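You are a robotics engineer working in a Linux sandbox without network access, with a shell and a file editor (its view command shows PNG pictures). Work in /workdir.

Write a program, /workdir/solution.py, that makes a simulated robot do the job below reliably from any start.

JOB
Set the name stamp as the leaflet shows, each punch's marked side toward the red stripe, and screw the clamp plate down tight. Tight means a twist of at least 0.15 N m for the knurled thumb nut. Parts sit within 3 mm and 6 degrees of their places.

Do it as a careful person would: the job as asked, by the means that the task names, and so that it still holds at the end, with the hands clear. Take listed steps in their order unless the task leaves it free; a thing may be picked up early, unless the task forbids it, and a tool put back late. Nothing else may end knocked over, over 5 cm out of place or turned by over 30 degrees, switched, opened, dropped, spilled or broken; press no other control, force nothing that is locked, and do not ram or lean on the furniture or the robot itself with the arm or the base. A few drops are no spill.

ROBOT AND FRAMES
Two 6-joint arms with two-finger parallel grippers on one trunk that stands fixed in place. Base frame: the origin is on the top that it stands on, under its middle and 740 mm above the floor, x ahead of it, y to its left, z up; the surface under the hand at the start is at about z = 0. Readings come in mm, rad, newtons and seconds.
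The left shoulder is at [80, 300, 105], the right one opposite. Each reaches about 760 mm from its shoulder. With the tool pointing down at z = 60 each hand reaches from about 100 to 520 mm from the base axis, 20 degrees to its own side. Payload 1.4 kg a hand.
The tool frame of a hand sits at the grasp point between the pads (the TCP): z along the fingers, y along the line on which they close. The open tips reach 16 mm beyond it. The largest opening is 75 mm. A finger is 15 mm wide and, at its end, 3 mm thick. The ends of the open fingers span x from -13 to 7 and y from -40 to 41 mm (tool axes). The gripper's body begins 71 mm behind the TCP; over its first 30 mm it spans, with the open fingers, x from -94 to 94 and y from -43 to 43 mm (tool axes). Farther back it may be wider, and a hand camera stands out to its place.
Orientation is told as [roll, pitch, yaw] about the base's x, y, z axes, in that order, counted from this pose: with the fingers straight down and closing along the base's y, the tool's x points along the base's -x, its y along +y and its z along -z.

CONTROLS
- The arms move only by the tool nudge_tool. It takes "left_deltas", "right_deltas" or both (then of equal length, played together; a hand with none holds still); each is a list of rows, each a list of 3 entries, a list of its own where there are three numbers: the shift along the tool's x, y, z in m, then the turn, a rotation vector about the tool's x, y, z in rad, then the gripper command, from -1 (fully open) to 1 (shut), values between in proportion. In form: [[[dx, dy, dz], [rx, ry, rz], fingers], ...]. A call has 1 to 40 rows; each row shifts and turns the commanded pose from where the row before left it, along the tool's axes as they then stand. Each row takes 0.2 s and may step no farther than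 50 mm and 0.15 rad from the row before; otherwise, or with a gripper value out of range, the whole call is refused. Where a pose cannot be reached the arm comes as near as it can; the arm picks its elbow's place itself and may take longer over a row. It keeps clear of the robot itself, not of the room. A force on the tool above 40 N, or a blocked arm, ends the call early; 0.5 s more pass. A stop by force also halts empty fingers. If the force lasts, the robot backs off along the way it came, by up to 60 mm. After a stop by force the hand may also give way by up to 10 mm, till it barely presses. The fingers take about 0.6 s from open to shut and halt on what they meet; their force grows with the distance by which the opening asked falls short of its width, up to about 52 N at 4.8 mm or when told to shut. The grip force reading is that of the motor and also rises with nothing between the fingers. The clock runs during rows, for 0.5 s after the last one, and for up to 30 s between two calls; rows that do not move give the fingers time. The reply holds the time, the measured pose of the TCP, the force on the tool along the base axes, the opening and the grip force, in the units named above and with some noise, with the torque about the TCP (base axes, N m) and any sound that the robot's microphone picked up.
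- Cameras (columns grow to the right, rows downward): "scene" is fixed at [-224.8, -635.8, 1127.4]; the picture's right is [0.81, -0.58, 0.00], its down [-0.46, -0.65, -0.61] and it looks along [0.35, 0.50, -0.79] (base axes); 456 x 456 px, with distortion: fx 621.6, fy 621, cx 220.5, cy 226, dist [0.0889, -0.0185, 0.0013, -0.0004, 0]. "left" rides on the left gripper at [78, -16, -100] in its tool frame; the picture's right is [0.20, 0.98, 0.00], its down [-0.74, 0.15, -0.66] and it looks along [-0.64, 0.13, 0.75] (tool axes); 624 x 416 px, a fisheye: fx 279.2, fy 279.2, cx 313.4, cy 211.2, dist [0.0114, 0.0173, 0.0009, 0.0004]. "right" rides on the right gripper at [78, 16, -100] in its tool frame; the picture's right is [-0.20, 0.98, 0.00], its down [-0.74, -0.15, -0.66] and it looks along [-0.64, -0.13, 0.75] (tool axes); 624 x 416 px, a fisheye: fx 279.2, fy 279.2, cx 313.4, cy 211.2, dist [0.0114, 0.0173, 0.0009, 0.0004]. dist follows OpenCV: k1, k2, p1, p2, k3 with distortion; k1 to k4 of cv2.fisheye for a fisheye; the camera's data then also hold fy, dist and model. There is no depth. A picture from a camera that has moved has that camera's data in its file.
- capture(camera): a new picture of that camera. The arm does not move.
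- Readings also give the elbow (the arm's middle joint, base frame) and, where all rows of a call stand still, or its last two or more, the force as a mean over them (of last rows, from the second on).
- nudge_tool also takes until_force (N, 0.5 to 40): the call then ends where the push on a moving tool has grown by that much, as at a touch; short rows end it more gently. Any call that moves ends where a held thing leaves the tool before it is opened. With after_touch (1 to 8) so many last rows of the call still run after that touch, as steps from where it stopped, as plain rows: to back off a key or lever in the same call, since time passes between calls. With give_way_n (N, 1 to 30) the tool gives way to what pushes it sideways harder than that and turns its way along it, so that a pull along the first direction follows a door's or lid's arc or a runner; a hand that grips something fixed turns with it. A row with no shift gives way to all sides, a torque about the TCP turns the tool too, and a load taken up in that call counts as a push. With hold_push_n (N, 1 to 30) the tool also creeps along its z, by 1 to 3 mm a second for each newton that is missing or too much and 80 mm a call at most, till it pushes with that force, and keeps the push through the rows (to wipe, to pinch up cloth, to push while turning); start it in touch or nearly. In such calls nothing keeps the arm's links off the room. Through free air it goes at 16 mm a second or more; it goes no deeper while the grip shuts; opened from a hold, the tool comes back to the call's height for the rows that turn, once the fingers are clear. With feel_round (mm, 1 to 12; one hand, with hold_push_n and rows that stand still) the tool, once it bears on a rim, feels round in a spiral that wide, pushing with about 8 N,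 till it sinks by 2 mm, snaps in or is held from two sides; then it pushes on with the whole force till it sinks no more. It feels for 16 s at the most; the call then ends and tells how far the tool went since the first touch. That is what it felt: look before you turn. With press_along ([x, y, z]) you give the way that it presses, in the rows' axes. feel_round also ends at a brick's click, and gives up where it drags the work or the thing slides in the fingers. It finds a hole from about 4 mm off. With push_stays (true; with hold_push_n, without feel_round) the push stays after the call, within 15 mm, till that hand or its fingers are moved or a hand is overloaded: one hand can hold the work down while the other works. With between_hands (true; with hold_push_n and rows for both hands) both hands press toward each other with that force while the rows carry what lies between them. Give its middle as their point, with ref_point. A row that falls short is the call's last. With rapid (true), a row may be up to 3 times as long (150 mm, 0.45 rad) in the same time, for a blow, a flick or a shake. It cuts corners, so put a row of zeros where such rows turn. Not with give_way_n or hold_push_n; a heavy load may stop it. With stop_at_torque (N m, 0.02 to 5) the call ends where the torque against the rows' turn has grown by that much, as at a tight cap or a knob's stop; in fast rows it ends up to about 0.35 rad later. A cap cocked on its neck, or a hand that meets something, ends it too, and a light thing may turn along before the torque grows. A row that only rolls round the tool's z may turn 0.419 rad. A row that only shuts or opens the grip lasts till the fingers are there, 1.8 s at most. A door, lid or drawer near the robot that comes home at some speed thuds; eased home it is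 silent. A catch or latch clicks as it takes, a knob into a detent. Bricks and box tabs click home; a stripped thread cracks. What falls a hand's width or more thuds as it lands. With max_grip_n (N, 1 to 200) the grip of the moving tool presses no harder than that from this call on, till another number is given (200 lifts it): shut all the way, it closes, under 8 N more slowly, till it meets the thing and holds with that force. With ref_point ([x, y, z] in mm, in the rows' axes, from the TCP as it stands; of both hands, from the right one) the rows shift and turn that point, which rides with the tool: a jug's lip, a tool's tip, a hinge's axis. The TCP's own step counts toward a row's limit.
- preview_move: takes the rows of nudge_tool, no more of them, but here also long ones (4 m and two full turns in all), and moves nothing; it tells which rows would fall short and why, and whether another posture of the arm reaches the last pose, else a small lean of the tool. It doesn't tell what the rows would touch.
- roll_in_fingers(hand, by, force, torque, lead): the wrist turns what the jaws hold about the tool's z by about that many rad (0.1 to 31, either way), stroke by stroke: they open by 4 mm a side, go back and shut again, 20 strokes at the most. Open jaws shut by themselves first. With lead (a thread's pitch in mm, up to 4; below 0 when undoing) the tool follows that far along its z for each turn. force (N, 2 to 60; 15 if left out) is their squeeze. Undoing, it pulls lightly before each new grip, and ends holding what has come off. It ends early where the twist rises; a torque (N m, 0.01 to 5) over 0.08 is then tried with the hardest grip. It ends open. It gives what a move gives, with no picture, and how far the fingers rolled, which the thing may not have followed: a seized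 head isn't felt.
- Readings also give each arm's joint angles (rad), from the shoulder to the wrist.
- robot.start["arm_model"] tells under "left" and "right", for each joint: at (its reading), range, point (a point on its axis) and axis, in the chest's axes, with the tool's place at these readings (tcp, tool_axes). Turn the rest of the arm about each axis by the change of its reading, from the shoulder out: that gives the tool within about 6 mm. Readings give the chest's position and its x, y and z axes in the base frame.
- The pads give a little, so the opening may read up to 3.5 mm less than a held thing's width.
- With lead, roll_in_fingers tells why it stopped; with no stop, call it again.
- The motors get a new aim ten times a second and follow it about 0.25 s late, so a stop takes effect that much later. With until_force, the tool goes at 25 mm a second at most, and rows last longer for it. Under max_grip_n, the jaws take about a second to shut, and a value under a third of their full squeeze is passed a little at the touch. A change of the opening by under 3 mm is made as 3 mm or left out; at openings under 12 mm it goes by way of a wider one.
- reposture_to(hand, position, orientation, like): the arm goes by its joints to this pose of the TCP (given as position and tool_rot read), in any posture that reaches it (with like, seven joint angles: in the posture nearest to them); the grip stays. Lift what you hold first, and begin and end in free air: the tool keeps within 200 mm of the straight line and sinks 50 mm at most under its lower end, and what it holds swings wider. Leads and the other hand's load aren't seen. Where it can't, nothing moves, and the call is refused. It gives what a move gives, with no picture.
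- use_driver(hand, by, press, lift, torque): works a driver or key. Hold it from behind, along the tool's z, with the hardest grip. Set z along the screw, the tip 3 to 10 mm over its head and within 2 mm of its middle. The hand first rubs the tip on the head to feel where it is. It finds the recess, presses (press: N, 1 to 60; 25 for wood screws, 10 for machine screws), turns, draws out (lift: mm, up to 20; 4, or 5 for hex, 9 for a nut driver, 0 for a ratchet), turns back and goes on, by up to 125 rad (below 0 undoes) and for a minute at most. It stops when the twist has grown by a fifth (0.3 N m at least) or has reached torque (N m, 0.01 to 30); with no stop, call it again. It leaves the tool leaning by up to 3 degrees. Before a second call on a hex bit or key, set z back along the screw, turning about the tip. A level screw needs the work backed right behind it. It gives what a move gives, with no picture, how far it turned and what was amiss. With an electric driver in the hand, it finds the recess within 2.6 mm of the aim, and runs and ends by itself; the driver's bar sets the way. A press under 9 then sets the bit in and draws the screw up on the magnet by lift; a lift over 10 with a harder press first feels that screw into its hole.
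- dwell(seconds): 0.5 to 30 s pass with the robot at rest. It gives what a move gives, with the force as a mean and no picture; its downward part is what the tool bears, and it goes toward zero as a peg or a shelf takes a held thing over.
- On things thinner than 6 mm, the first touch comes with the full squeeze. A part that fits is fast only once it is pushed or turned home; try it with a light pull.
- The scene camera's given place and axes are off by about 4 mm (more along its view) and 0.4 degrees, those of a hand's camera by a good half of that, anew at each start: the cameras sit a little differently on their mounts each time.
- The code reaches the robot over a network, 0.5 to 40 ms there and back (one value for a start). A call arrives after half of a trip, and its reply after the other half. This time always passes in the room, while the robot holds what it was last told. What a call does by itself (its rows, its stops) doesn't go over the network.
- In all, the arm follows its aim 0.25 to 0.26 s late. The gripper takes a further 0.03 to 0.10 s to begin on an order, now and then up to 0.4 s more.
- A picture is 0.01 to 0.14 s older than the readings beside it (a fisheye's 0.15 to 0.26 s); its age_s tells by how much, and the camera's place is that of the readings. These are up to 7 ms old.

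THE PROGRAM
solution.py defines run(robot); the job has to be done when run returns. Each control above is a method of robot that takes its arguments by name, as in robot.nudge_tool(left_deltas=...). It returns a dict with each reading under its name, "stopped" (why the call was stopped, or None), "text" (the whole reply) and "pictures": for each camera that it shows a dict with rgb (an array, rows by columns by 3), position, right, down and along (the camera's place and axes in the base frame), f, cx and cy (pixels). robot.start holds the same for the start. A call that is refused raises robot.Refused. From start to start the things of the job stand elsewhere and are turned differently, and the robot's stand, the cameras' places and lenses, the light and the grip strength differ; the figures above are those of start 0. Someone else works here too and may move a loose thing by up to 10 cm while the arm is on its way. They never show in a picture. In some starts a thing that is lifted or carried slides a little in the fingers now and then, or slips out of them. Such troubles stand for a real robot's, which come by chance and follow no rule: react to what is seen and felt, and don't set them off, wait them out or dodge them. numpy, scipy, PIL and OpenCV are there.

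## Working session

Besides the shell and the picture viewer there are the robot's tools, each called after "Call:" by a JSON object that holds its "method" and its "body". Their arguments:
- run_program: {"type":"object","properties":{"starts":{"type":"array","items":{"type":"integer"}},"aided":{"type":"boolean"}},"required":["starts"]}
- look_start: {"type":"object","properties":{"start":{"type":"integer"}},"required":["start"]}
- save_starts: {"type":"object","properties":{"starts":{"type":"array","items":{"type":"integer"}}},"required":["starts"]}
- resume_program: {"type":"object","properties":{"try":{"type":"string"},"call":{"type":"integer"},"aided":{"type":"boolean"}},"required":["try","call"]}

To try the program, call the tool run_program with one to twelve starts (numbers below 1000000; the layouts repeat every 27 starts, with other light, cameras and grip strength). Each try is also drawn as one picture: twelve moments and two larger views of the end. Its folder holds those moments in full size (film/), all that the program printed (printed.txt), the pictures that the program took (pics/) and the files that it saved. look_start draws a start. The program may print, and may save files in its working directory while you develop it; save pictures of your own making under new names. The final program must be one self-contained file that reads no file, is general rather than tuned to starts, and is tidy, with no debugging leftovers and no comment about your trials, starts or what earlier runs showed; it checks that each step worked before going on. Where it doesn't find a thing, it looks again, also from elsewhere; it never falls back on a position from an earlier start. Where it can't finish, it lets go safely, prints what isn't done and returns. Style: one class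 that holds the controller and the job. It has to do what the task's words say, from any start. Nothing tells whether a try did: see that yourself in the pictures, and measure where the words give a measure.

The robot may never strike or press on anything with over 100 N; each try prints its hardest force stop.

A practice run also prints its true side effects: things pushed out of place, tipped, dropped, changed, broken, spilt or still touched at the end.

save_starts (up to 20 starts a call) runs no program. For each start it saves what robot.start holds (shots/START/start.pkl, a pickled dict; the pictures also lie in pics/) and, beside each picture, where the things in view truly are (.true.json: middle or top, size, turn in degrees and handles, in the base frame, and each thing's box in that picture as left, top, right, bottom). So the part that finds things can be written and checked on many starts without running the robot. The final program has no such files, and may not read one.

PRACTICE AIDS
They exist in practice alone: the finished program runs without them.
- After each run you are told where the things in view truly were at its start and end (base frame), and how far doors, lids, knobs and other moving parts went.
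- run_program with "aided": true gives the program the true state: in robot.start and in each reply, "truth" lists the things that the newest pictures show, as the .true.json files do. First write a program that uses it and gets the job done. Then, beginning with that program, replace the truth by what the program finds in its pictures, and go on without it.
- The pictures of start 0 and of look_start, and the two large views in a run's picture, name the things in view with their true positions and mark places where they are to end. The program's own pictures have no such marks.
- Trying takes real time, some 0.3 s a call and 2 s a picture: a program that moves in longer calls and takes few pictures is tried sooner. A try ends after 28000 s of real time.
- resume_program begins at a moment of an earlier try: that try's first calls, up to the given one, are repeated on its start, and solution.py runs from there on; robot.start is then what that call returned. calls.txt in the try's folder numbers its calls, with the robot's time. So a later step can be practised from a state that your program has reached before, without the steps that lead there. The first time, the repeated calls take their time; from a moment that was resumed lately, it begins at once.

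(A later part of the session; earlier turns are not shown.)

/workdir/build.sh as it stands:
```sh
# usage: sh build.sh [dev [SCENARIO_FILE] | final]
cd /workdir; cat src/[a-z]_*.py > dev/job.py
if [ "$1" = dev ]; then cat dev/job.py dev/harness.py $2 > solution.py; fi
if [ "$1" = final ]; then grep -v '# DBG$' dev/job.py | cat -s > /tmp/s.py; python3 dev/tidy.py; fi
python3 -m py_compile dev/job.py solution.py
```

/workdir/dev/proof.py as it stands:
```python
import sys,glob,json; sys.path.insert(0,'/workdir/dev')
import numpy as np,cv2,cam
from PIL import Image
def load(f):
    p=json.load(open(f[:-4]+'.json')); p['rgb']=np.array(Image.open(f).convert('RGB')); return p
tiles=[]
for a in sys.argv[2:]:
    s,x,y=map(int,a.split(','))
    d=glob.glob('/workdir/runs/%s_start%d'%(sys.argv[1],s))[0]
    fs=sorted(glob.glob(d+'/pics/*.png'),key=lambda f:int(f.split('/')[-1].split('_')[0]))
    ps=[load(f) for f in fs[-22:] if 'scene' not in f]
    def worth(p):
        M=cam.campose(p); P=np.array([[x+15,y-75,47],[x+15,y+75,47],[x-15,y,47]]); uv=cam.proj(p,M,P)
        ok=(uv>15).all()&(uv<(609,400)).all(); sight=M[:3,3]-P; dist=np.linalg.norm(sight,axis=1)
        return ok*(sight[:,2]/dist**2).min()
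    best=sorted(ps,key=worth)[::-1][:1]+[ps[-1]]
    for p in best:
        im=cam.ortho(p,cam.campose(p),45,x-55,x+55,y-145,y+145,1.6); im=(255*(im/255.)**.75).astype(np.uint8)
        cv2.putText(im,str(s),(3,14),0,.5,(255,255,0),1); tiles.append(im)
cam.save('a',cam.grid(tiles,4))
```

View /workdir/v/a.png

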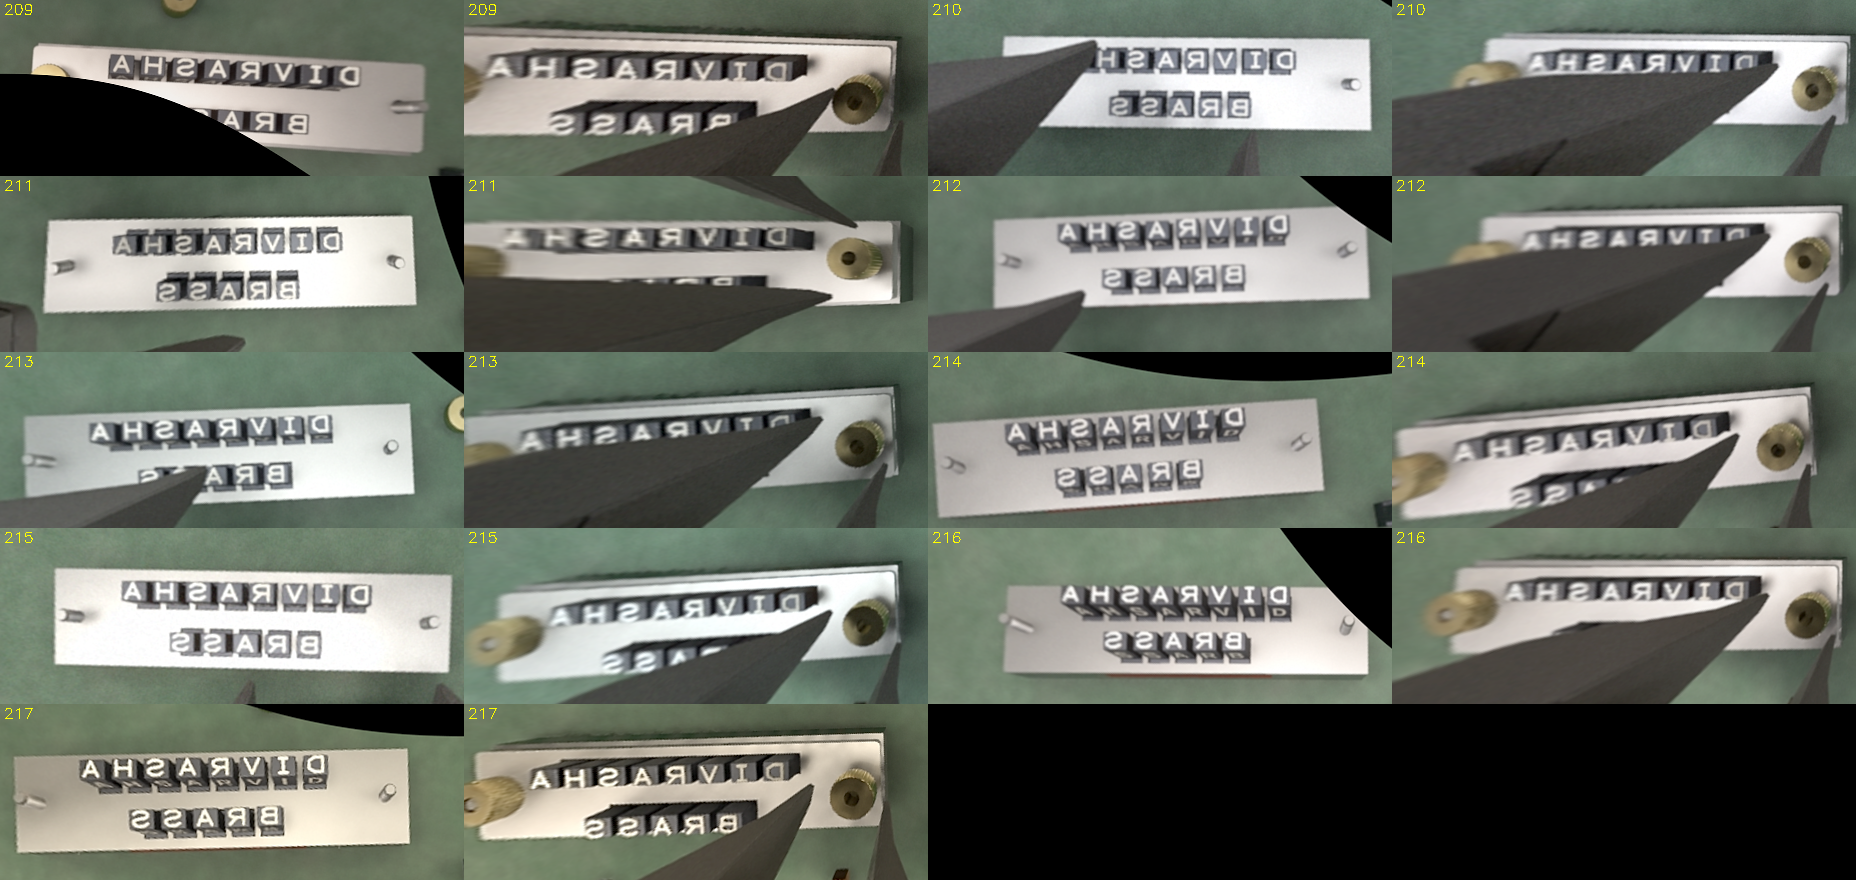

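Call:
{"method": "run_program", "body": {"starts": [218,219,220,221,222,223,224,225,226]}}

```text
start 218: the program ran to its end; ended at 1182 s after 638 calls; force stops 0; side effects: none; picture: runs/039_start218/film.png
truly, at the start (base frame, mm): letter punch middle [204.0, -73.0, 25.0], turned 13.0 degrees; letter punch middle [314.0, 264.0, 25.0], turned -55.0 degrees; letter punch middle [494.0, 241.0, 25.0], turned 166.0 degrees; letter punch middle [227.0, -270.0, 25.0], turned 56.0 degrees; letter punch middle [460.0, -23.0, 25.0], turned -34.0 degrees; letter punch middle [371.0, -288.0, 25.0], turned 97.0 degrees; letter punch middle [420.0, 375.0, 25.0], turned 105.0 degrees; letter punch middle [437.0, 87.0, 25.0], turned -53.0 degrees; letter punch middle [210.0, 344.0, 25.0], turned -158.0 degrees; letter punch middle [316.0, 56.0, 25.0], turned 135.0 degrees; letter punch middle [254.0, -316.0, 25.0], turned 120.0 degrees; letter punch middle [472.0, 152.0, 25.0], turned -139.0 degrees; clamp plate middle [260.0, 50.0, 22.0], turned -90.0 degrees; knurled thumb nut middle [419.0, 222.0, 14.0], turned 158.0 degrees; knurled thumb nut middle [464.0, -95.0, 14.0], turned -18.0 degrees; spare punch middle [326.0, -226.0, 25.0], turned -85.0 degrees
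truly, at the end (base frame, mm): letter punch middle [389.0, 21.0, 31.0], turned -90.0 degrees; letter punch middle [389.0, 41.0, 31.0], turned -90.0 degrees; letter punch middle [359.0, 50.0, 31.0], turned -90.0 degrees; letter punch middle [389.0, 78.0, 31.0], turned -90.0 degrees; letter punch middle [389.0, 98.0, 31.0], turned -90.0 degrees; letter punch middle [389.0, 59.0, 31.0], turned -90.0 degrees; letter punch middle [359.0, 12.0, 31.0], turned -90.0 degrees; letter punch middle [359.0, 31.0, 31.0], turned -90.0 degrees; letter punch middle [389.0, 117.0, 31.0], turned -90.0 degrees; letter punch middle [359.0, 69.0, 31.0], turned -90.0 degrees; letter punch middle [359.0, 88.0, 31.0], turned -90.0 degrees; clamp plate middle [374.0, 51.0, 30.0], turned -90.0 degrees; knurled thumb nut middle [375.0, 162.0, 38.0], turned 147.0 degrees; spare punch middle [326.0, -226.0, 25.0], turned -85.0 degrees; spare punch middle [326.0, -178.0, 25.0], turned -93.0 degrees; spare punch middle [326.0, -130.0, 25.0], turned -84.0 degrees

start 219: the program ran to its end; ended at 1244 s after 677 calls; force stops 0; side effects: none; picture: runs/039_start219/film.png
truly, at the start (base frame, mm): letter punch middle [207.0, -344.0, 25.0], turned 159.0 degrees; letter punch middle [332.0, 161.0, 25.0], turned -120.0 degrees; letter punch middle [170.0, -37.0, 16.0], turned 97.0 degrees; letter punch middle [439.0, -28.0, 25.0], turned -63.0 degrees; letter punch middle [260.0, -270.0, 25.0], turned -17.0 degrees; letter punch middle [492.0, 94.0, 25.0], turned 56.0 degrees; letter punch middle [536.0, -320.0, 8.0], turned 90.0 degrees; letter punch middle [356.0, 256.0, 25.0], turned 74.0 degrees; letter punch middle [403.0, -236.0, 25.0], turned -170.0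 degrees; letter punch middle [171.0, 130.0, 16.0], turned -96.0 degrees; letter punch middle [438.0, 20.0, 25.0], turned 142.0 degrees; letter punch middle [190.0, -213.0, 25.0], turned -173.0 degrees; letter punch middle [469.0, -166.0, 25.0], turned 174.0 degrees; clamp plate middle [260.0, -50.0, 22.0], turned -90.0 degrees; knurled thumb nut middle [504.0, 170.0, 14.0], turned -19.0 degrees; knurled thumb nut middle [478.0, -86.0, 14.0], turned -60.0 degrees
truly, at the end (base frame, mm): letter punch middle [390.0, -117.0, 31.0], turned -90.0 degrees; letter punch middle [390.0, -98.0, 31.0], turned -90.0 degrees; letter punch middle [390.0, -79.0, 31.0], turned -90.0 degrees; letter punch middle [360.0, -69.0, 31.0], turned -90.0 degrees; letter punch middle [391.0, 16.0, 31.0], turned -90.0 degrees; letter punch middle [360.0, -12.0, 31.0], turned -90.0 degrees; letter punch middle [390.0, -3.0, 31.0], turned -91.0 degrees; letter punch middle [390.0, -41.0, 31.0], turned -90.0 degrees; letter punch middle [360.0, -88.0, 31.0], turned -90.0 degrees; letter punch middle [390.0, -60.0, 31.0], turned -90.0 degrees; letter punch middle [360.0, -50.0, 31.0], turned -90.0 degrees; letter punch middle [360.0, -31.0, 31.0], turned -89.0 degrees; letter punch middle [390.0, -22.0, 31.0], turned -90.0 degrees; clamp plate middle [375.0, -51.0, 30.0], turned -90.0 degrees; knurled thumb nut middle [376.0, 61.0, 38.0], turned 4.0 degrees; knurled thumb nut middle [375.0, -163.0, 38.0], turned -69.0 degrees
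Trouble with punch 7 of line 1: the punch is no longer where it was seen.

start 220: the program ran to its end; ended at 1365 s after 721 calls; force stops 0; side effects: none; picture: runs/039_start220/film.png
truly, at the start (base frame, mm): letter punch middle [232.0, -111.0, 25.0], turned 68.0 degrees; letter punch middle [484.0, 83.0, 25.0], turned -142.0 degrees; letter punch middle [245.0, 405.0, 25.0], turned 38.0 degrees; letter punch middle [441.0, 190.0, 25.0], turned -27.0 degrees; letter punch middle [197.0, 117.0, 25.0], turned 110.0 degrees; letter punch middle [319.0, 192.0, 25.0], turned -27.0 degrees; letter punch middle [437.0, -281.0, 25.0], turned 78.0 degrees; letter punch middle [543.0, 330.0, 8.0], turned 97.0 degrees; letter punch middle [367.0, -111.0, 25.0], turned -116.0 degrees; letter punch middle [190.0, 194.0, 25.0], turned 179.0 degrees; letter punch middle [456.0, 45.0, 25.0], turned -160.0 degrees; letter punch middle [164.0, 14.0, 8.0], turned 180.0 degrees; letter punch middle [450.0, 141.0, 25.0], turned 98.0 degrees; clamp plate middle [260.0, 50.0, 22.0], turned -90.0 degrees; knurled thumb nut middle [489.0, -14.0, 14.0], turned 149.0 degrees; knurled thumb nut middle [498.0, -97.0, 14.0], turned -145.0 degrees
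truly, at the end (base frame, mm): letter punch middle [389.0, -16.0, 31.0], turned -90.0 degrees; letter punch middle [389.0, 3.0, 31.0], turned -90.0 degrees; letter punch middle [389.0, 22.0, 31.0], turned -90.0 degrees; letter punch middle [389.0, 41.0, 31.0], turned -90.0 degrees; letter punch middle [389.0, 117.0, 31.0], turned -90.0 degrees; letter punch middle [389.0, 79.0, 31.0], turned -89.0 degrees; letter punch middle [389.0, 98.0, 31.0], turned -90.0 degrees; letter punch middle [359.0, 50.0, 31.0], turned -90.0 degrees; letter punch middle [359.0, 12.0, 31.0], turned -90.0 degrees; letter punch middle [359.0, 31.0, 31.0], turned -90.0 degrees; letter punch middle [389.0, 60.0, 31.0], turned -90.0 degrees; letter punch middle [359.0, 88.0, 31.0], turned -90.0 degrees; letter punch middle [360.0, 69.0, 31.0], turned -89.0 degrees; clamp plate middle [374.0, 51.0, 30.0], turned -90.0 degrees; knurled thumb nut middle [375.0, -62.0, 38.0], turned 171.0 degrees; knurled thumb nut middle [374.0, 162.0, 38.0], turned -96.0 degrees

start 221: the program ran to its end; ended at 1241 s after 652 calls; force stops 0; side effects: none; picture: runs/039_start221/film.png
truly, at the start (base frame, mm): letter punch middle [273.0, -303.0, 25.0], turned 136.0 degrees; letter punch middle [497.0, 277.0, 25.0], turned -146.0 degrees; letter punch middle [188.0, 40.0, 25.0], turned 15.0 degrees; letter punch middle [432.0, 57.0, 25.0], turned -131.0 degrees; letter punch middle [194.0, -96.0, 25.0], turned 67.0 degrees; letter punch middle [470.0, 42.0, 25.0], turned -44.0 degrees; letter punch middle [419.0, -206.0, 25.0], turned -115.0 degrees; letter punch middle [373.0, 334.0, 25.0], turned 35.0 degrees; letter punch middle [504.0, -157.0, 25.0], turned -28.0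 degrees; letter punch middle [237.0, 359.0, 25.0], turned -112.0 degrees; letter punch middle [400.0, 250.0, 25.0], turned -129.0 degrees; letter punch middle [255.0, -179.0, 25.0], turned -39.0 degrees; letter punch middle [478.0, -83.0, 25.0], turned -27.0 degrees; clamp plate middle [260.0, 50.0, 22.0], turned -90.0 degrees; knurled thumb nut middle [479.0, 87.0, 14.0], turned -168.0 degrees; knurled thumb nut middle [465.0, -39.0, 14.0], turned -2.0 degrees
truly, at the end (base frame, mm): letter punch middle [390.0, -16.0, 31.0], turned -90.0 degrees; letter punch middle [390.0, 3.0, 31.0], turned -90.0 degrees; letter punch middle [390.0, 22.0, 31.0], turned -89.0 degrees; letter punch middle [390.0, 41.0, 31.0], turned -90.0 degrees; letter punch middle [360.0, 51.0, 31.0], turned -90.0 degrees; letter punch middle [360.0, 69.0, 31.0], turned -90.0 degrees; letter punch middle [390.0, 98.0, 31.0], turned -90.0 degrees; letter punch middle [390.0, 60.0, 31.0], turned -90.0 degrees; letter punch middle [360.0, 13.0, 31.0], turned -91.0 degrees; letter punch middle [360.0, 31.0, 31.0], turned -89.0 degrees; letter punch middle [390.0, 117.0, 31.0], turned -90.0 degrees; letter punch middle [390.0, 79.0, 31.0], turned -89.0 degrees; letter punch middle [360.0, 89.0, 31.0], turned -91.0 degrees; clamp plate middle [375.0, 51.0, 30.0], turned -90.0 degrees; knurled thumb nut middle [375.0, -62.0, 38.0], turned -177.0 degrees; knurled thumb nut middle [375.0, 162.0, 38.0], turned 55.0 degrees

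start 222: the program ran to its end; ended at 1625 s after 850 calls; force stops 0; side effects: none; picture: runs/039_start222/film.png
truly, at the start (base frame, mm): letter punch middle [151.0, -203.0, 8.0], turned 153.0 degrees; letter punch middle [429.0, 216.0, 25.0], turned 21.0 degrees; letter punch middle [283.0, 214.0, 25.0], turned 89.0 degrees; letter punch middle [453.0, -43.0, 25.0], turned 25.0 degrees; letter punch middle [146.0, -33.0, 8.0], turned -92.0 degrees; letter punch middle [336.0, 254.0, 25.0], turned 114.0 degrees; letter punch middle [418.0, -236.0, 25.0], turned 52.0 degrees; letter punch middle [378.0, 372.0, 25.0], turned -58.0 degrees; letter punch middle [501.0, -137.0, 25.0], turned -169.0 degrees; letter punch middle [279.0, 456.0, 8.0], turned 16.0 degrees; letter punch middle [440.0, 65.0, 25.0], turned 50.0 degrees; letter punch middle [168.0, 39.0, 16.0], turned -95.0 degrees; letter punch middle [478.0, 124.0, 25.0], turned 101.0 degrees; clamp plate middle [260.0, 50.0, 22.0], turned -90.0 degrees; knurled thumb nut middle [392.0, 285.0, 14.0], turned -75.0 degrees; knurled thumb nut middle [454.0, -83.0, 14.0], turned -11.0 degrees
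truly, at the end (base frame, mm): letter punch middle [389.0, -16.0, 31.0], turned -90.0 degrees; letter punch middle [389.0, 3.0, 31.0], turned -90.0 degrees; letter punch middle [389.0, 22.0, 31.0], turned -90.0 degrees; letter punch middle [360.0, 31.0, 31.0], turned -90.0 degrees; letter punch middle [360.0, 50.0, 31.0], turned -90.0 degrees; letter punch middle [360.0, 69.0, 31.0], turned -91.0 degrees; letter punch middle [390.0, 98.0, 31.0], turned -90.0 degrees; letter punch middle [390.0, 60.0, 31.0], turned -90.0 degrees; letter punch middle [360.0, 12.0, 31.0], turned -90.0 degrees; letter punch middle [390.0, 41.0, 31.0], turned -90.0 degrees; letter punch middle [390.0, 117.0, 31.0], turned -90.0 degrees; letter punch middle [390.0, 79.0, 31.0], turned -90.0 degrees; letter punch middle [360.0, 89.0, 31.0], turned -90.0 degrees; clamp plate middle [374.0, 51.0, 30.0], turned -90.0 degrees; knurled thumb nut middle [375.0, 162.0, 38.0], turned 97.0 degrees; knurled thumb nut middle [375.0, -62.0, 38.0], turned -172.0 degrees
Trouble with punch 2 of line 1: the punch is no longer where it was seen.
Trouble with punch 8 of line 1: the punch was missed by the fingers.

start 223: the program ran to its end; ended at 1118 s after 582 calls; force stops 0; side effects: none; picture: runs/039_start223/film.png
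truly, at the start (base frame, mm): letter punch middle [149.0, -125.0, 25.0], turned 90.0 degrees; letter punch middle [398.0, 219.0, 25.0], turned -132.0 degrees; letter punch middle [196.0, 186.0, 25.0], turned -180.0 degrees; letter punch middle [449.0, 121.0, 25.0], turned -110.0 degrees; letter punch middle [121.0, 113.0, 16.0], turned -53.0 degrees; letter punch middle [353.0, 226.0, 25.0], turned -74.0 degrees; letter punch middle [358.0, -328.0, 25.0], turned 24.0 degrees; letter punch middle [351.0, 292.0, 25.0], turned 74.0 degrees; letter punch middle [357.0, -204.0, 25.0], turned 112.0 degrees; letter punch middle [155.0, 169.0, 25.0], turned 48.0 degrees; letter punch middle [355.0, 160.0, 25.0], turned 8.0 degrees; letter punch middle [181.0, -225.0, 25.0], turned 106.0 degrees; letter punch middle [435.0, -230.0, 25.0], turned -56.0 degrees; clamp plate middle [210.0, 0.0, 22.0], turned -90.0 degrees; knurled thumb nut middle [403.0, 123.0, 14.0], turned -81.0 degrees; knurled thumb nut middle [389.0, -126.0, 14.0], turned 56.0 degrees
truly, at the end (base frame, mm): letter punch middle [340.0, -66.0, 31.0], turned -90.0 degrees; letter punch middle [340.0, -47.0, 31.0], turned -90.0 degrees; letter punch middle [340.0, -28.0, 31.0], turned -90.0 degrees; letter punch middle [340.0, -9.0, 31.0], turned -90.0 degrees; letter punch middle [340.0, 10.0, 31.0], turned -90.0 degrees; letter punch middle [341.0, 29.0, 31.0], turned -90.0 degrees; letter punch middle [341.0, 48.0, 31.0], turned -90.0 degrees; letter punch middle [311.0, 1.0, 31.0], turned -90.0 degrees; letter punch middle [310.0, -37.0, 31.0], turned -90.0 degrees; letter punch middle [310.0, -18.0, 31.0], turned -90.0 degrees; letter punch middle [341.0, 67.0, 31.0], turned -90.0 degrees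; letter punch middle [311.0, 39.0, 31.0], turned -90.0 degrees; letter punch middle [310.0, 20.0, 31.0], turned -90.0 degrees; clamp plate middle [326.0, 2.0, 30.0], turned -90.0 degrees; knurled thumb nut middle [326.0, 113.0, 38.0], turned -84.0 degrees; spare punch middle [276.0, -276.0, 25.0], turned -85.0 degrees

start 224: the program ran to its end; ended at 1149 s after 599 calls; force stops 0; side effects: none; picture: runs/039_start224/film.png
truly, at the start (base frame, mm): letter punch middle [221.0, -192.0, 25.0], turned -116.0 degrees; letter punch middle [315.0, 137.0, 25.0], turned -145.0 degrees; letter punch middle [270.0, 430.0, 25.0], turned -78.0 degrees; letter punch middle [447.0, 165.0, 25.0], turned -163.0 degrees; letter punch middle [262.0, -78.0, 25.0], turned 8.0 degrees; letter punch middle [443.0, 43.0, 25.0], turned -66.0 degrees; letter punch middle [429.0, -151.0, 25.0], turned 18.0 degrees; letter punch middle [498.0, 426.0, 25.0], turned -45.0 degrees; letter punch middle [395.0, -25.0, 25.0], turned -51.0 degrees; letter punch middle [285.0, 337.0, 25.0], turned -2.0 degrees; letter punch middle [528.0, 224.0, 8.0], turned -135.0 degrees; letter punch middle [173.0, -141.0, 16.0], turned -83.0 degrees; letter punch middle [442.0, 127.0, 25.0], turned 102.0 degrees; clamp plate middle [260.0, 150.0, 22.0], turned -90.0 degrees; knurled thumb nut middle [459.0, 236.0, 14.0], turned 65.0 degrees; knurled thumb nut middle [458.0, -23.0, 14.0], turned 76.0 degrees
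truly, at the end (base frame, mm): letter punch middle [389.0, 84.0, 31.0], turned -90.0 degrees; letter punch middle [389.0, 103.0, 31.0], turned -90.0 degrees; letter punch middle [389.0, 122.0, 31.0], turned -90.0 degrees; letter punch middle [390.0, 141.0, 31.0], turned -90.0 degrees; letter punch middle [390.0, 160.0, 31.0], turned -90.0 degrees; letter punch middle [360.0, 188.0, 31.0], turned -90.0 degrees; letter punch middle [390.0, 198.0, 31.0], turned -91.0 degrees; letter punch middle [390.0, 217.0, 31.0], turned -90.0 degrees; letter punch middle [359.0, 112.0, 31.0], turned -90.0 degrees; letter punch middle [359.0, 131.0, 31.0], turned -90.0 degrees; letter punch middle [360.0, 150.0, 31.0], turned -90.0 degrees; letter punch middle [360.0, 169.0, 31.0], turned -90.0 degrees; letter punch middle [390.0, 179.0, 31.0], turned -91.0 degrees; clamp plate middle [374.0, 151.0, 30.0], turned -90.0 degrees; knurled thumb nut middle [375.0, 262.0, 38.0], turned 60.0 degrees; knurled thumb nut middle [374.0, 38.0, 38.0], turned 180.0 degrees
Trouble with punch 8 of line 1: the punch has slid in the fingers.
Trouble with the right nut: the nut was missed by the fingers.

start 225: the program ran to its end; ended at 1217 s after 634 calls; force stops 0; side effects: none; picture: runs/039_start225/film.png
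truly, at the start (base frame, mm): letter punch middle [102.0, -155.0, 8.0], turned -95.0 degrees; letter punch middle [394.0, 111.0, 25.0], turned -9.0 degrees; letter punch middle [144.0, -75.0, 25.0], turned -147.0 degrees; letter punch middle [450.0, -27.0, 25.0], turned 7.0 degrees; letter punch middle [138.0, 50.0, 25.0], turned 170.0 degrees; letter punch middle [258.0, 200.0, 25.0], turned 140.0 degrees; letter punch middle [330.0, -339.0, 25.0], turned -80.0 degrees; letter punch middle [305.0, 294.0, 25.0], turned -73.0 degrees; letter punch middle [452.0, -113.0, 25.0], turned -37.0 degrees; letter punch middle [161.0, 198.0, 25.0], turned 144.0 degrees; letter punch middle [423.0, 36.0, 25.0], turned -86.0 degrees; letter punch middle [185.0, -338.0, 25.0], turned -90.0 degrees; letter punch middle [296.0, 155.0, 25.0], turned 122.0 degrees; clamp plate middle [210.0, 0.0, 22.0], turned -90.0 degrees; knurled thumb nut middle [386.0, 225.0, 14.0], turned -97.0 degrees; knurled thumb nut middle [403.0, -155.0, 14.0], turned 107.0 degrees
truly, at the end (base frame, mm): letter punch middle [340.0, -66.0, 31.0], turned -90.0 degrees; letter punch middle [340.0, -47.0, 31.0], turned -90.0 degrees; letter punch middle [340.0, -28.0, 31.0], turned -90.0 degrees; letter punch middle [340.0, -9.0, 31.0], turned -90.0 degrees; letter punch middle [340.0, 10.0, 31.0], turned -90.0 degrees; letter punch middle [340.0, 29.0, 31.0], turned -90.0 degrees; letter punch middle [340.0, 48.0, 31.0], turned -90.0 degrees; letter punch middle [310.0, 0.0, 31.0], turned -90.0 degrees; letter punch middle [310.0, -38.0, 31.0], turned -90.0 degrees; letter punch middle [310.0, -18.0, 31.0], turned -90.0 degrees; letter punch middle [340.0, 67.0, 31.0], turned -90.0 degrees;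 letter punch middle [310.0, 39.0, 31.0], turned -90.0 degrees; letter punch middle [310.0, 20.0, 31.0], turned -90.0 degrees; clamp plate middle [324.0, 1.0, 30.0], turned -90.0 degrees; knurled thumb nut middle [325.0, 112.0, 38.0], turned -132.0 degrees; knurled thumb nut middle [325.0, -112.0, 38.0], turned 113.0 degrees
Trouble with punch 6 of line 1: stopped in row 9 (right hand): the held thing left the tool; the commanded pose is now the measured one.

start 226: the program ran to its end; ended at 1280 s after 716 calls; force stops 0; side effects: none; picture: runs/039_start226/film.png
truly, at the start (base frame, mm): letter punch middle [186.0, -157.0, 25.0], turned 12.0 degrees; letter punch middle [495.0, 323.0, 25.0], turned 75.0 degrees; letter punch middle [159.0, 297.0, 16.0], turned -13.0 degrees; letter punch middle [494.0, 258.0, 25.0], turned 82.0 degrees; letter punch middle [152.0, 95.0, 8.0], turned -68.0 degrees; letter punch middle [383.0, 316.0, 25.0], turned 39.0 degrees; letter punch middle [452.0, -175.0, 25.0], turned 134.0 degrees; letter punch middle [403.0, 443.0, 25.0], turned -123.0 degrees; letter punch middle [430.0, -116.0, 25.0], turned -100.0 degrees; letter punch middle [204.0, 125.0, 25.0], turned 109.0 degrees; letter punch middle [490.0, 225.0, 25.0], turned 135.0 degrees; letter punch middle [199.0, -67.0, 25.0], turned -136.0 degrees; letter punch middle [435.0, -21.0, 25.0], turned -154.0 degrees; clamp plate middle [260.0, 100.0, 22.0], turned -90.0 degrees; knurled thumb nut middle [447.0, 28.0, 14.0], turned 92.0 degrees; knurled thumb nut middle [438.0, 112.0, 14.0], turned -135.0 degrees
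truly, at the end (base frame, mm): letter punch middle [390.0, 34.0, 31.0], turned -90.0 degrees; letter punch middle [390.0, 53.0, 31.0], turned -90.0 degrees; letter punch middle [390.0, 72.0, 31.0], turned -90.0 degrees; letter punch middle [360.0, 81.0, 31.0], turned -90.0 degrees; letter punch middle [360.0, 101.0, 31.0], turned -90.0 degrees; letter punch middle [390.0, 129.0, 31.0], turned -91.0 degrees; letter punch middle [390.0, 148.0, 31.0], turned -91.0 degrees; letter punch middle [390.0, 110.0, 31.0], turned -90.0 degrees; letter punch middle [360.0, 63.0, 31.0], turned -90.0 degrees; letter punch middle [390.0, 91.0, 31.0], turned -90.0 degrees; letter punch middle [390.0, 167.0, 31.0], turned -91.0 degrees; letter punch middle [360.0, 120.0, 31.0], turned -90.0 degrees; letter punch middle [360.0, 138.0, 31.0], turned -90.0 degrees; clamp plate middle [374.0, 101.0, 30.0], turned -90.0 degrees; knurled thumb nut middle [375.0, -12.0, 38.0], turned 30.0 degrees; knurled thumb nut middle [375.0, 212.0, 38.0], turned -125.0 degrees
Trouble with punch 3 of line 2: stopped in row 7 (left hand): the held thing left the tool; the commanded pose is now the measured one.
```

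```bash
cd /workdir && python3 dev/proof.py 039 218,375,50 219,375,-50 220,375,50 221,375,50 222,375,50 223,325,0 224,375,150 225,325,0 226,375,100; for d in runs/03[789]_start*; do n=$(grep capture $d/calls.txt | tail -1 | cut -d' ' -f1); m=$(tail -1 $d/calls.txt | cut -d' ' -f1); echo -n "${d##*start}:$((m-n)) "; done
```

```text
200:57 201:59 202:61 203:56 204:61 205:64 206:55 207:49 208:56 209:67 210:57 211:63 212:58 213:62 214:63 215:53 216:61 217:69 218:64 219:64 220:66 221:58 222:60 223:58 224:65 225:59 226:70 
```

View /workdir/v/a.png

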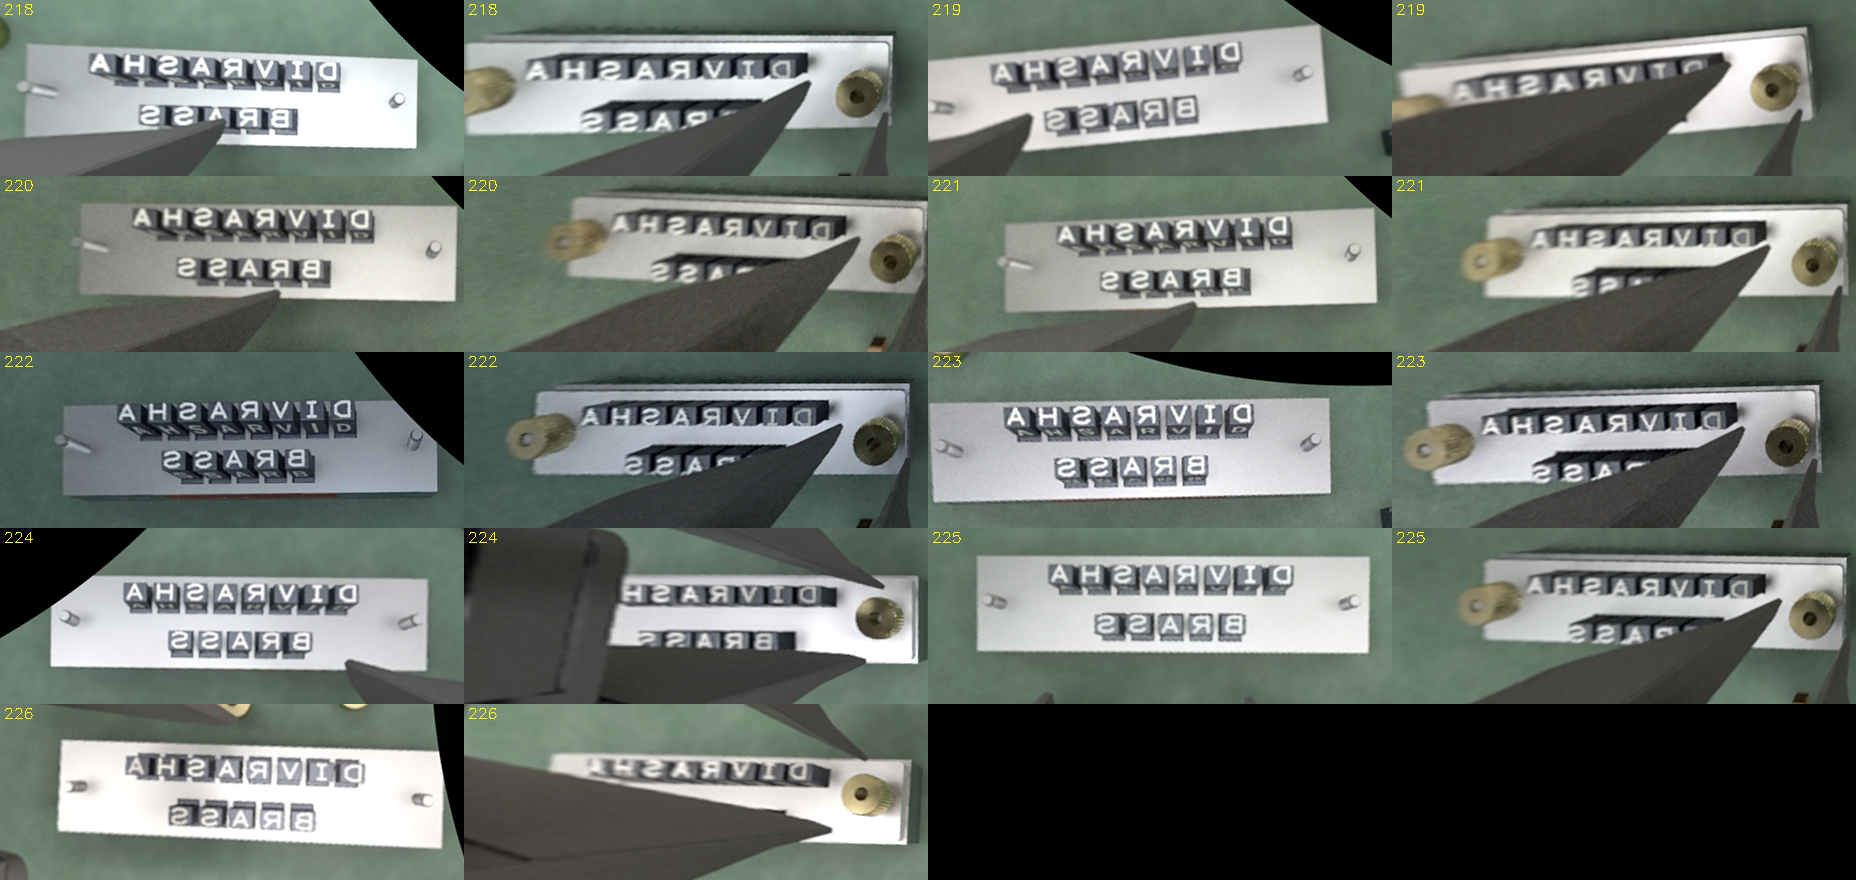

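```bash
cd /workdir && cmp solution.py dev/final_037.py && sh build.sh dev && tail -40 dev/harness.py
```

```text
        pickle.dump((s.robot.n, arm.name, v.pose, s.tool(arm), arm.gap, s.robot.truth, s.base, arm.held and arm.held.grasp), open("views.pkl", "ab"))
        return v

    def learn_lead(s, arm, joints):
        pickle.dump((s.robot.n, arm.name, arm.aim.copy(), arm.q.copy(), arm.way.copy(), joints.copy(), sys._getframe(2).f_code.co_name, arm.held and arm.held.kind), open("leads.pkl", "ab"))
        super().learn_lead(arm, joints)

    def attempt(s, task, *a):
        s.count += 1
        state = {k: v for k, v in s.__dict__.items() if k not in ("robot", "views", "patterns", "grasps", "mount_camera")}
        state["arms"] = [SimpleNamespace(**{**arm.__dict__, "window": SimpleNamespace(lens={k: v for k, v in arm.window.lens.items() if k != "rgb"}, margin=arm.window.margin)}) for arm in s.arms]
        pickle.dump(state, open("ck_%02d_%d.pkl" % (s.count, s.robot.n), "wb"))
        s.say("==", task, "real %.0f cpu %.0f MB %d" % (time.time() - T0, time.process_time(), resource.getrusage(0).ru_maxrss // 1024))
        return super().attempt(task, *a)


T0 = time.time()


def run(robot):
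    try:
        if RESUME:
            s = Scenario.__new__(Scenario)
            s.__dict__.update(pickle.load(open(RESUME, "rb")))
            s.robot, s.views = Proxy(robot, int(RESUME[:-4].split("_")[-1])), []
            s.patterns, s.grasps = s.letter_patterns(), {kind: grasps_of(kind) for kind in OPENING}
            s.count -= 1
            s.mount_camera = lambda arm: None
        else:
            s = Scenario(Proxy(robot))
        s.work()
        s.say("END real %.0f cpu %.0f" % (time.time() - T0, time.process_time()))
    except TimeoutError:
        print("cut by the harness")
    except Exception:
        print(traceback.format_exc(), file=open("log.txt", "a"))
        raise


Scenario, LIMIT, RESUME = Dev, 3800, None
```

Call:
{"method": "run_program", "body": {"starts": [204,207,210,224], "aided": true}}

```text
start 204: the program ran to its end; ended at 1225 s after 650 calls; force stops 0; side effects: none; picture: runs/040_start204/film.png
truly, at the start (base frame, mm): letter punch middle [226.0, -211.0, 25.0], turned -122.0 degrees; letter punch middle [497.0, 178.0, 25.0], turned 152.0 degrees; letter punch middle [186.0, 227.0, 25.0], turned 98.0 degrees; letter punch middle [478.0, 87.0, 25.0], turned 159.0 degrees; letter punch middle [237.0, -305.0, 25.0], turned -104.0 degrees; letter punch middle [301.0, 216.0, 25.0], turned -5.0 degrees; letter punch middle [388.0, -319.0, 25.0], turned 7.0 degrees; letter punch middle [394.0, 308.0, 25.0], turned -144.0 degrees; letter punch middle [317.0, 28.0, 25.0], turned 55.0 degrees; letter punch middle [210.0, 326.0, 25.0], turned 24.0 degrees; letter punch middle [462.0, 213.0, 25.0], turned 61.0 degrees; letter punch middle [498.0, -131.0, 25.0], turned -175.0 degrees; clamp plate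 middle [260.0, 50.0, 22.0], turned -90.0 degrees; knurled thumb nut middle [443.0, 21.0, 14.0], turned 66.0 degrees; knurled thumb nut middle [436.0, 123.0, 14.0], turned -11.0 degrees; spare punch middle [326.0, -226.0, 25.0], turned -85.0 degrees
truly, at the end (base frame, mm): letter punch middle [390.0, -16.0, 31.0], turned -90.0 degrees; letter punch middle [390.0, 2.0, 31.0], turned -89.0 degrees; letter punch middle [390.0, 21.0, 31.0], turned -89.0 degrees; letter punch middle [390.0, 40.0, 31.0], turned -90.0 degrees; letter punch middle [390.0, 60.0, 31.0], turned -90.0 degrees; letter punch middle [390.0, 78.0, 31.0], turned -91.0 degrees; letter punch middle [390.0, 97.0, 31.0], turned -90.0 degrees; letter punch middle [360.0, 50.0, 31.0], turned -90.0 degrees; letter punch middle [360.0, 12.0, 31.0], turned -90.0 degrees; letter punch middle [360.0, 31.0, 31.0], turned -90.0 degrees; letter punch middle [390.0, 117.0, 31.0], turned -90.0 degrees; letter punch middle [360.0, 88.0, 31.0], turned -90.0 degrees; letter punch middle [360.0, 69.0, 31.0], turned -90.0 degrees; clamp plate middle [376.0, 49.0, 30.0], turned -90.0 degrees; knurled thumb nut middle [375.0, -62.0, 38.0], turned 133.0 degrees; knurled thumb nut middle [375.0, 162.0, 38.0], turned -19.0 degrees

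start 207: the program ran to its end; ended at 1329 s after 699 calls; force stops 0; side effects: none; picture: runs/040_start207/film.png
truly, at the start (base frame, mm): letter punch middle [137.0, -28.0, 25.0], turned -22.0 degrees; letter punch middle [399.0, 230.0, 25.0], turned 77.0 degrees; letter punch middle [113.0, 15.0, 16.0], turned -3.0 degrees; letter punch middle [434.0, 149.0, 25.0], turned -32.0 degrees; letter punch middle [168.0, -299.0, 25.0], turned 52.0 degrees; letter punch middle [406.0, -11.0, 25.0], turned 77.0 degrees; letter punch middle [277.0, -348.0, 25.0], turned 169.0 degrees; letter punch middle [274.0, 366.0, 25.0], turned -114.0 degrees; letter punch middle [417.0, -86.0, 25.0], turned 49.0 degrees; letter punch middle [154.0, 252.0, 25.0], turned -76.0 degrees; letter punch middle [404.0, 192.0, 25.0], turned 115.0 degrees; letter punch middle [187.0, -155.0, 25.0], turned -20.0 degrees; letter punch middle [266.0, -143.0, 25.0], turned 45.0 degrees; clamp plate middle [210.0, 0.0, 22.0], turned -90.0 degrees; knurled thumb nut middle [313.0, 229.0, 14.0], turned -97.0 degrees; knurled thumb nut middle [459.0, 20.0, 12.0], turned 57.0 degrees
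truly, at the end (base frame, mm): letter punch middle [340.0, -66.0, 31.0], turned -90.0 degrees; letter punch middle [340.0, -47.0, 31.0], turned -90.0 degrees; letter punch middle [340.0, -28.0, 31.0], turned -91.0 degrees; letter punch middle [340.0, -9.0, 31.0], turned -90.0 degrees; letter punch middle [310.0, 0.0, 31.0], turned -91.0 degrees; letter punch middle [310.0, 38.0, 31.0], turned -91.0 degrees; letter punch middle [340.0, 48.0, 31.0], turned -90.0 degrees; letter punch middle [340.0, 10.0, 31.0], turned -90.0 degrees; letter punch middle [310.0, -38.0, 31.0], turned -90.0 degrees; letter punch middle [310.0, -19.0, 31.0], turned -90.0 degrees; letter punch middle [340.0, 67.0, 31.0], turned -90.0 degrees; letter punch middle [340.0, 29.0, 31.0], turned -90.0 degrees; letter punch middle [310.0, 19.0, 31.0], turned -90.0 degrees; clamp plate middle [325.0, 0.0, 30.0], turned -90.0 degrees; knurled thumb nut middle [325.0, 112.0, 38.0], turned 77.0 degrees; knurled thumb nut middle [325.0, -112.0, 38.0], turned 176.0 degrees

start 210: the program ran to its end; ended at 1171 s after 641 calls; force stops 0; side effects: none; picture: runs/040_start210/film.png
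truly, at the start (base frame, mm): letter punch middle [233.0, -359.0, 25.0], turned -111.0 degrees; letter punch middle [491.0, 9.0, 25.0], turned -67.0 degrees; letter punch middle [220.0, 296.0, 25.0], turned -122.0 degrees; letter punch middle [407.0, 108.0, 25.0], turned -68.0 degrees; letter punch middle [207.0, -13.0, 25.0], turned 88.0 degrees; letter punch middle [462.0, 54.0, 25.0], turned 178.0 degrees; letter punch middle [439.0, -338.0, 25.0], turned 162.0 degrees; letter punch middle [419.0, 249.0, 25.0], turned -87.0 degrees; letter punch middle [312.0, -172.0, 25.0], turned 112.0 degrees; letter punch middle [270.0, 315.0, 25.0], turned -70.0 degrees; letter punch middle [504.0, 85.0, 25.0], turned -52.0 degrees; letter punch middle [204.0, -261.0, 25.0], turned -34.0 degrees; letter punch middle [440.0, -124.0, 25.0], turned -23.0 degrees; clamp plate middle [260.0, -50.0, 22.0], turned -90.0 degrees; knurled thumb nut middle [467.0, -52.0, 14.0], turned -76.0 degrees; knurled thumb nut middle [476.0, -207.0, 14.0], turned -160.0 degrees
truly, at the end (base frame, mm): letter punch middle [390.0, -116.0, 31.0], turned -90.0 degrees; letter punch middle [390.0, -98.0, 31.0], turned -90.0 degrees; letter punch middle [390.0, -78.0, 31.0], turned -90.0 degrees; letter punch middle [391.0, -60.0, 31.0], turned -91.0 degrees; letter punch middle [361.0, -50.0, 31.0], turned -90.0 degrees; letter punch middle [361.0, -12.0, 31.0], turned -90.0 degrees; letter punch middle [391.0, -3.0, 31.0], turned -91.0 degrees; letter punch middle [391.0, 16.0, 31.0], turned -90.0 degrees; letter punch middle [360.0, -88.0, 31.0], turned -90.0 degrees; letter punch middle [360.0, -69.0, 31.0], turned -90.0 degrees; letter punch middle [391.0, -41.0, 31.0], turned -91.0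 degrees; letter punch middle [391.0, -21.0, 31.0], turned -90.0 degrees; letter punch middle [360.0, -31.0, 31.0], turned -90.0 degrees; clamp plate middle [376.0, -51.0, 30.0], turned -91.0 degrees; knurled thumb nut middle [375.0, -162.0, 38.0], turned 97.0 degrees; knurled thumb nut middle [376.0, 62.0, 38.0], turned 13.0 degrees
Trouble with the left nut: the nut was missed by the fingers.

start 224: the program ran to its end; ended at 1088 s after 573 calls; force stops 0; side effects: none; picture: runs/040_start224/film.png
truly, at the start (base frame, mm): letter punch middle [221.0, -192.0, 25.0], turned -116.0 degrees; letter punch middle [315.0, 137.0, 25.0], turned -145.0 degrees; letter punch middle [270.0, 430.0, 25.0], turned -78.0 degrees; letter punch middle [447.0, 165.0, 25.0], turned -163.0 degrees; letter punch middle [262.0, -78.0, 25.0], turned 8.0 degrees; letter punch middle [443.0, 43.0, 25.0], turned -66.0 degrees; letter punch middle [429.0, -151.0, 25.0], turned 18.0 degrees; letter punch middle [498.0, 426.0, 25.0], turned -45.0 degrees; letter punch middle [395.0, -25.0, 25.0], turned -51.0 degrees; letter punch middle [285.0, 337.0, 25.0], turned -2.0 degrees; letter punch middle [528.0, 224.0, 8.0], turned -135.0 degrees; letter punch middle [173.0, -141.0, 16.0], turned -83.0 degrees; letter punch middle [442.0, 127.0, 25.0], turned 102.0 degrees; clamp plate middle [260.0, 150.0, 22.0], turned -90.0 degrees; knurled thumb nut middle [459.0, 236.0, 14.0], turned 65.0 degrees; knurled thumb nut middle [458.0, -23.0, 14.0], turned 76.0 degrees
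truly, at the end (base frame, mm): letter punch middle [389.0, 84.0, 31.0], turned -90.0 degrees; letter punch middle [389.0, 103.0, 31.0], turned -90.0 degrees; letter punch middle [390.0, 122.0, 31.0], turned -90.0 degrees; letter punch middle [390.0, 141.0, 31.0], turned -90.0 degrees; letter punch middle [390.0, 160.0, 31.0], turned -90.0 degrees; letter punch middle [360.0, 188.0, 31.0], turned -90.0 degrees; letter punch middle [390.0, 198.0, 31.0], turned -90.0 degrees; letter punch middle [390.0, 216.0, 31.0], turned -90.0 degrees; letter punch middle [359.0, 112.0, 31.0], turned -90.0 degrees; letter punch middle [360.0, 131.0, 31.0], turned -90.0 degrees; letter punch middle [360.0, 150.0, 31.0], turned -90.0 degrees; letter punch middle [360.0, 169.0, 31.0], turned -90.0 degrees; letter punch middle [390.0, 179.0, 31.0], turned -90.0 degrees; clamp plate middle [374.0, 151.0, 30.0], turned -90.0 degrees; knurled thumb nut middle [375.0, 262.0, 38.0], turned 59.0 degrees; knurled thumb nut middle [374.0, 38.0, 38.0], turned -112.0 degrees
```

```bash
cd /workdir && cp dev/final_037.py solution.py && cmp dev/final_037.py solution.py && echo same && wc -l solution.py && python3 -m py_compile solution.py && echo compiled && grep -n -i -E "truth|open\(|pickle|imwrite|\.save|DEV|debug|aided" solution.py | head -20
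```

```text
same
2000 solution.py
compiled
```

```bash
cd /workdir && ls runs | tail -40 && grep -n -B8 -A8 TROUBLE runs/040_start210/log.txt | cut -c1-220 | head -80; grep -h -i twist runs/040_start*/log.txt | cut -c1-200 | tail -40
```

```text
035_start159
036_start135
036_start140
036_start147
036_start151
036_start156
036_start158
036_start159
036_start161
037_start200
037_start201
037_start202
037_start203
037_start204
037_start205
037_start206
037_start207
037_start208
038_start209
038_start210
038_start211
038_start212
038_start213
038_start214
038_start215
038_start216
038_start217
039_start218
039_start219
039_start220
039_start221
039_start222
039_start223
039_start224
039_start225
039_start226
040_start204
040_start207
040_start210
040_start224
207-446 783    measure outline nut None [-0.79 -0.47  0.    0.    0.    0.  ] 0.79
208-451 790    at grasp [-1.   -0.3   0.76  0.17 -0.3   0.14]
209-452 791    holds 24.2 [-0.83 -2.4   1.68  0.73 -0.23  0.23]
210-457 801    put [-1.13 -0.77  0.99]
211-459 805   plan nut [122.  -2.] 22.9 right -10.0 1.5 -> [-112.  148.] [0. 0. 1.] 1 91
212-459 805   plan nut [-113.   -9.] 4.8 direct left 0.0 0.0
213-463 817    measure outline nut None [0.44 0.87 0.   0.   0.   0.  ] 0.81
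214-468 825    at grasp [-0.12 -0.17 -1.04 -0.1  -0.03 -0.21]
215:470 828 TROUBLE the left nut the nut was missed by the fingers
216-470 828 == the left nut real 576 cpu 46 MB 369
217-477 837 strays punch []
218-477 837 strays nut [([-62.0, -56.0], 145), ([242.0, 204.0], 51)]
219-477 837   examine nut [-61.97 -55.66  19.9 ] 2 match 0.82 rival 0.00 free 0.82 [-61.38 -56.75   9.2 ] [0. 0. 1.] [-61.35 -57.11   9.25] [-0.01  0.03  1.  ]
220-477 837 things K(-19,-276) L(-19,-228) E(-19,-180) nut(122,-2) nut(-61,-57)
221-477 837   plan nut [122.  -2.] 22.9 right -10.0 1.5 -> [-48.  32.] [0. 0. 1.] 1 74
222-477 837   plan nut [-61. -57.] 10.9 direct left 10.0 0.0
223-480 846    measure outline nut None [-0.21  0.19  0.    0.    0.    0.  ] 0.82
564 1057    twist 0.8 [0.07, -0.12, 0.47]
642 1210    twist 0.8 [-0.05, -0.12, 0.25]
643 1212    twist 0.9 [-0.04, -0.03, 0.35]
644 1213    twist 1.0 [-0.01, -0.06, 0.39]
645 1215    twist 1.1 [0.0, -0.06, 0.51]
549 1041    twist 0.8 [0.02, -0.09, 0.45]
693 1317    twist 0.8 [0.06, 0.09, 0.34]
694 1319    twist 0.9 [-0.06, 0.15, 0.59]
545 983    twist 0.8 [0.09, 0.03, 0.24]
546 985    twist 0.9 [-0.09, -0.22, 0.51]
634 1158    twist 0.8 [0.04, -0.14, 0.33]
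635 1160    twist 0.9 [0.12, -0.05, 0.39]
636 1162    twist 1.0 [-0.07, 0.19, 0.52]
469 885    twist 0.8 [-0.11, 0.11, 0.45]
567 1077    twist 0.8 [0.0, -0.06, 0.41]
568 1078    twist 0.9 [0.1, -0.07, 0.65]
```

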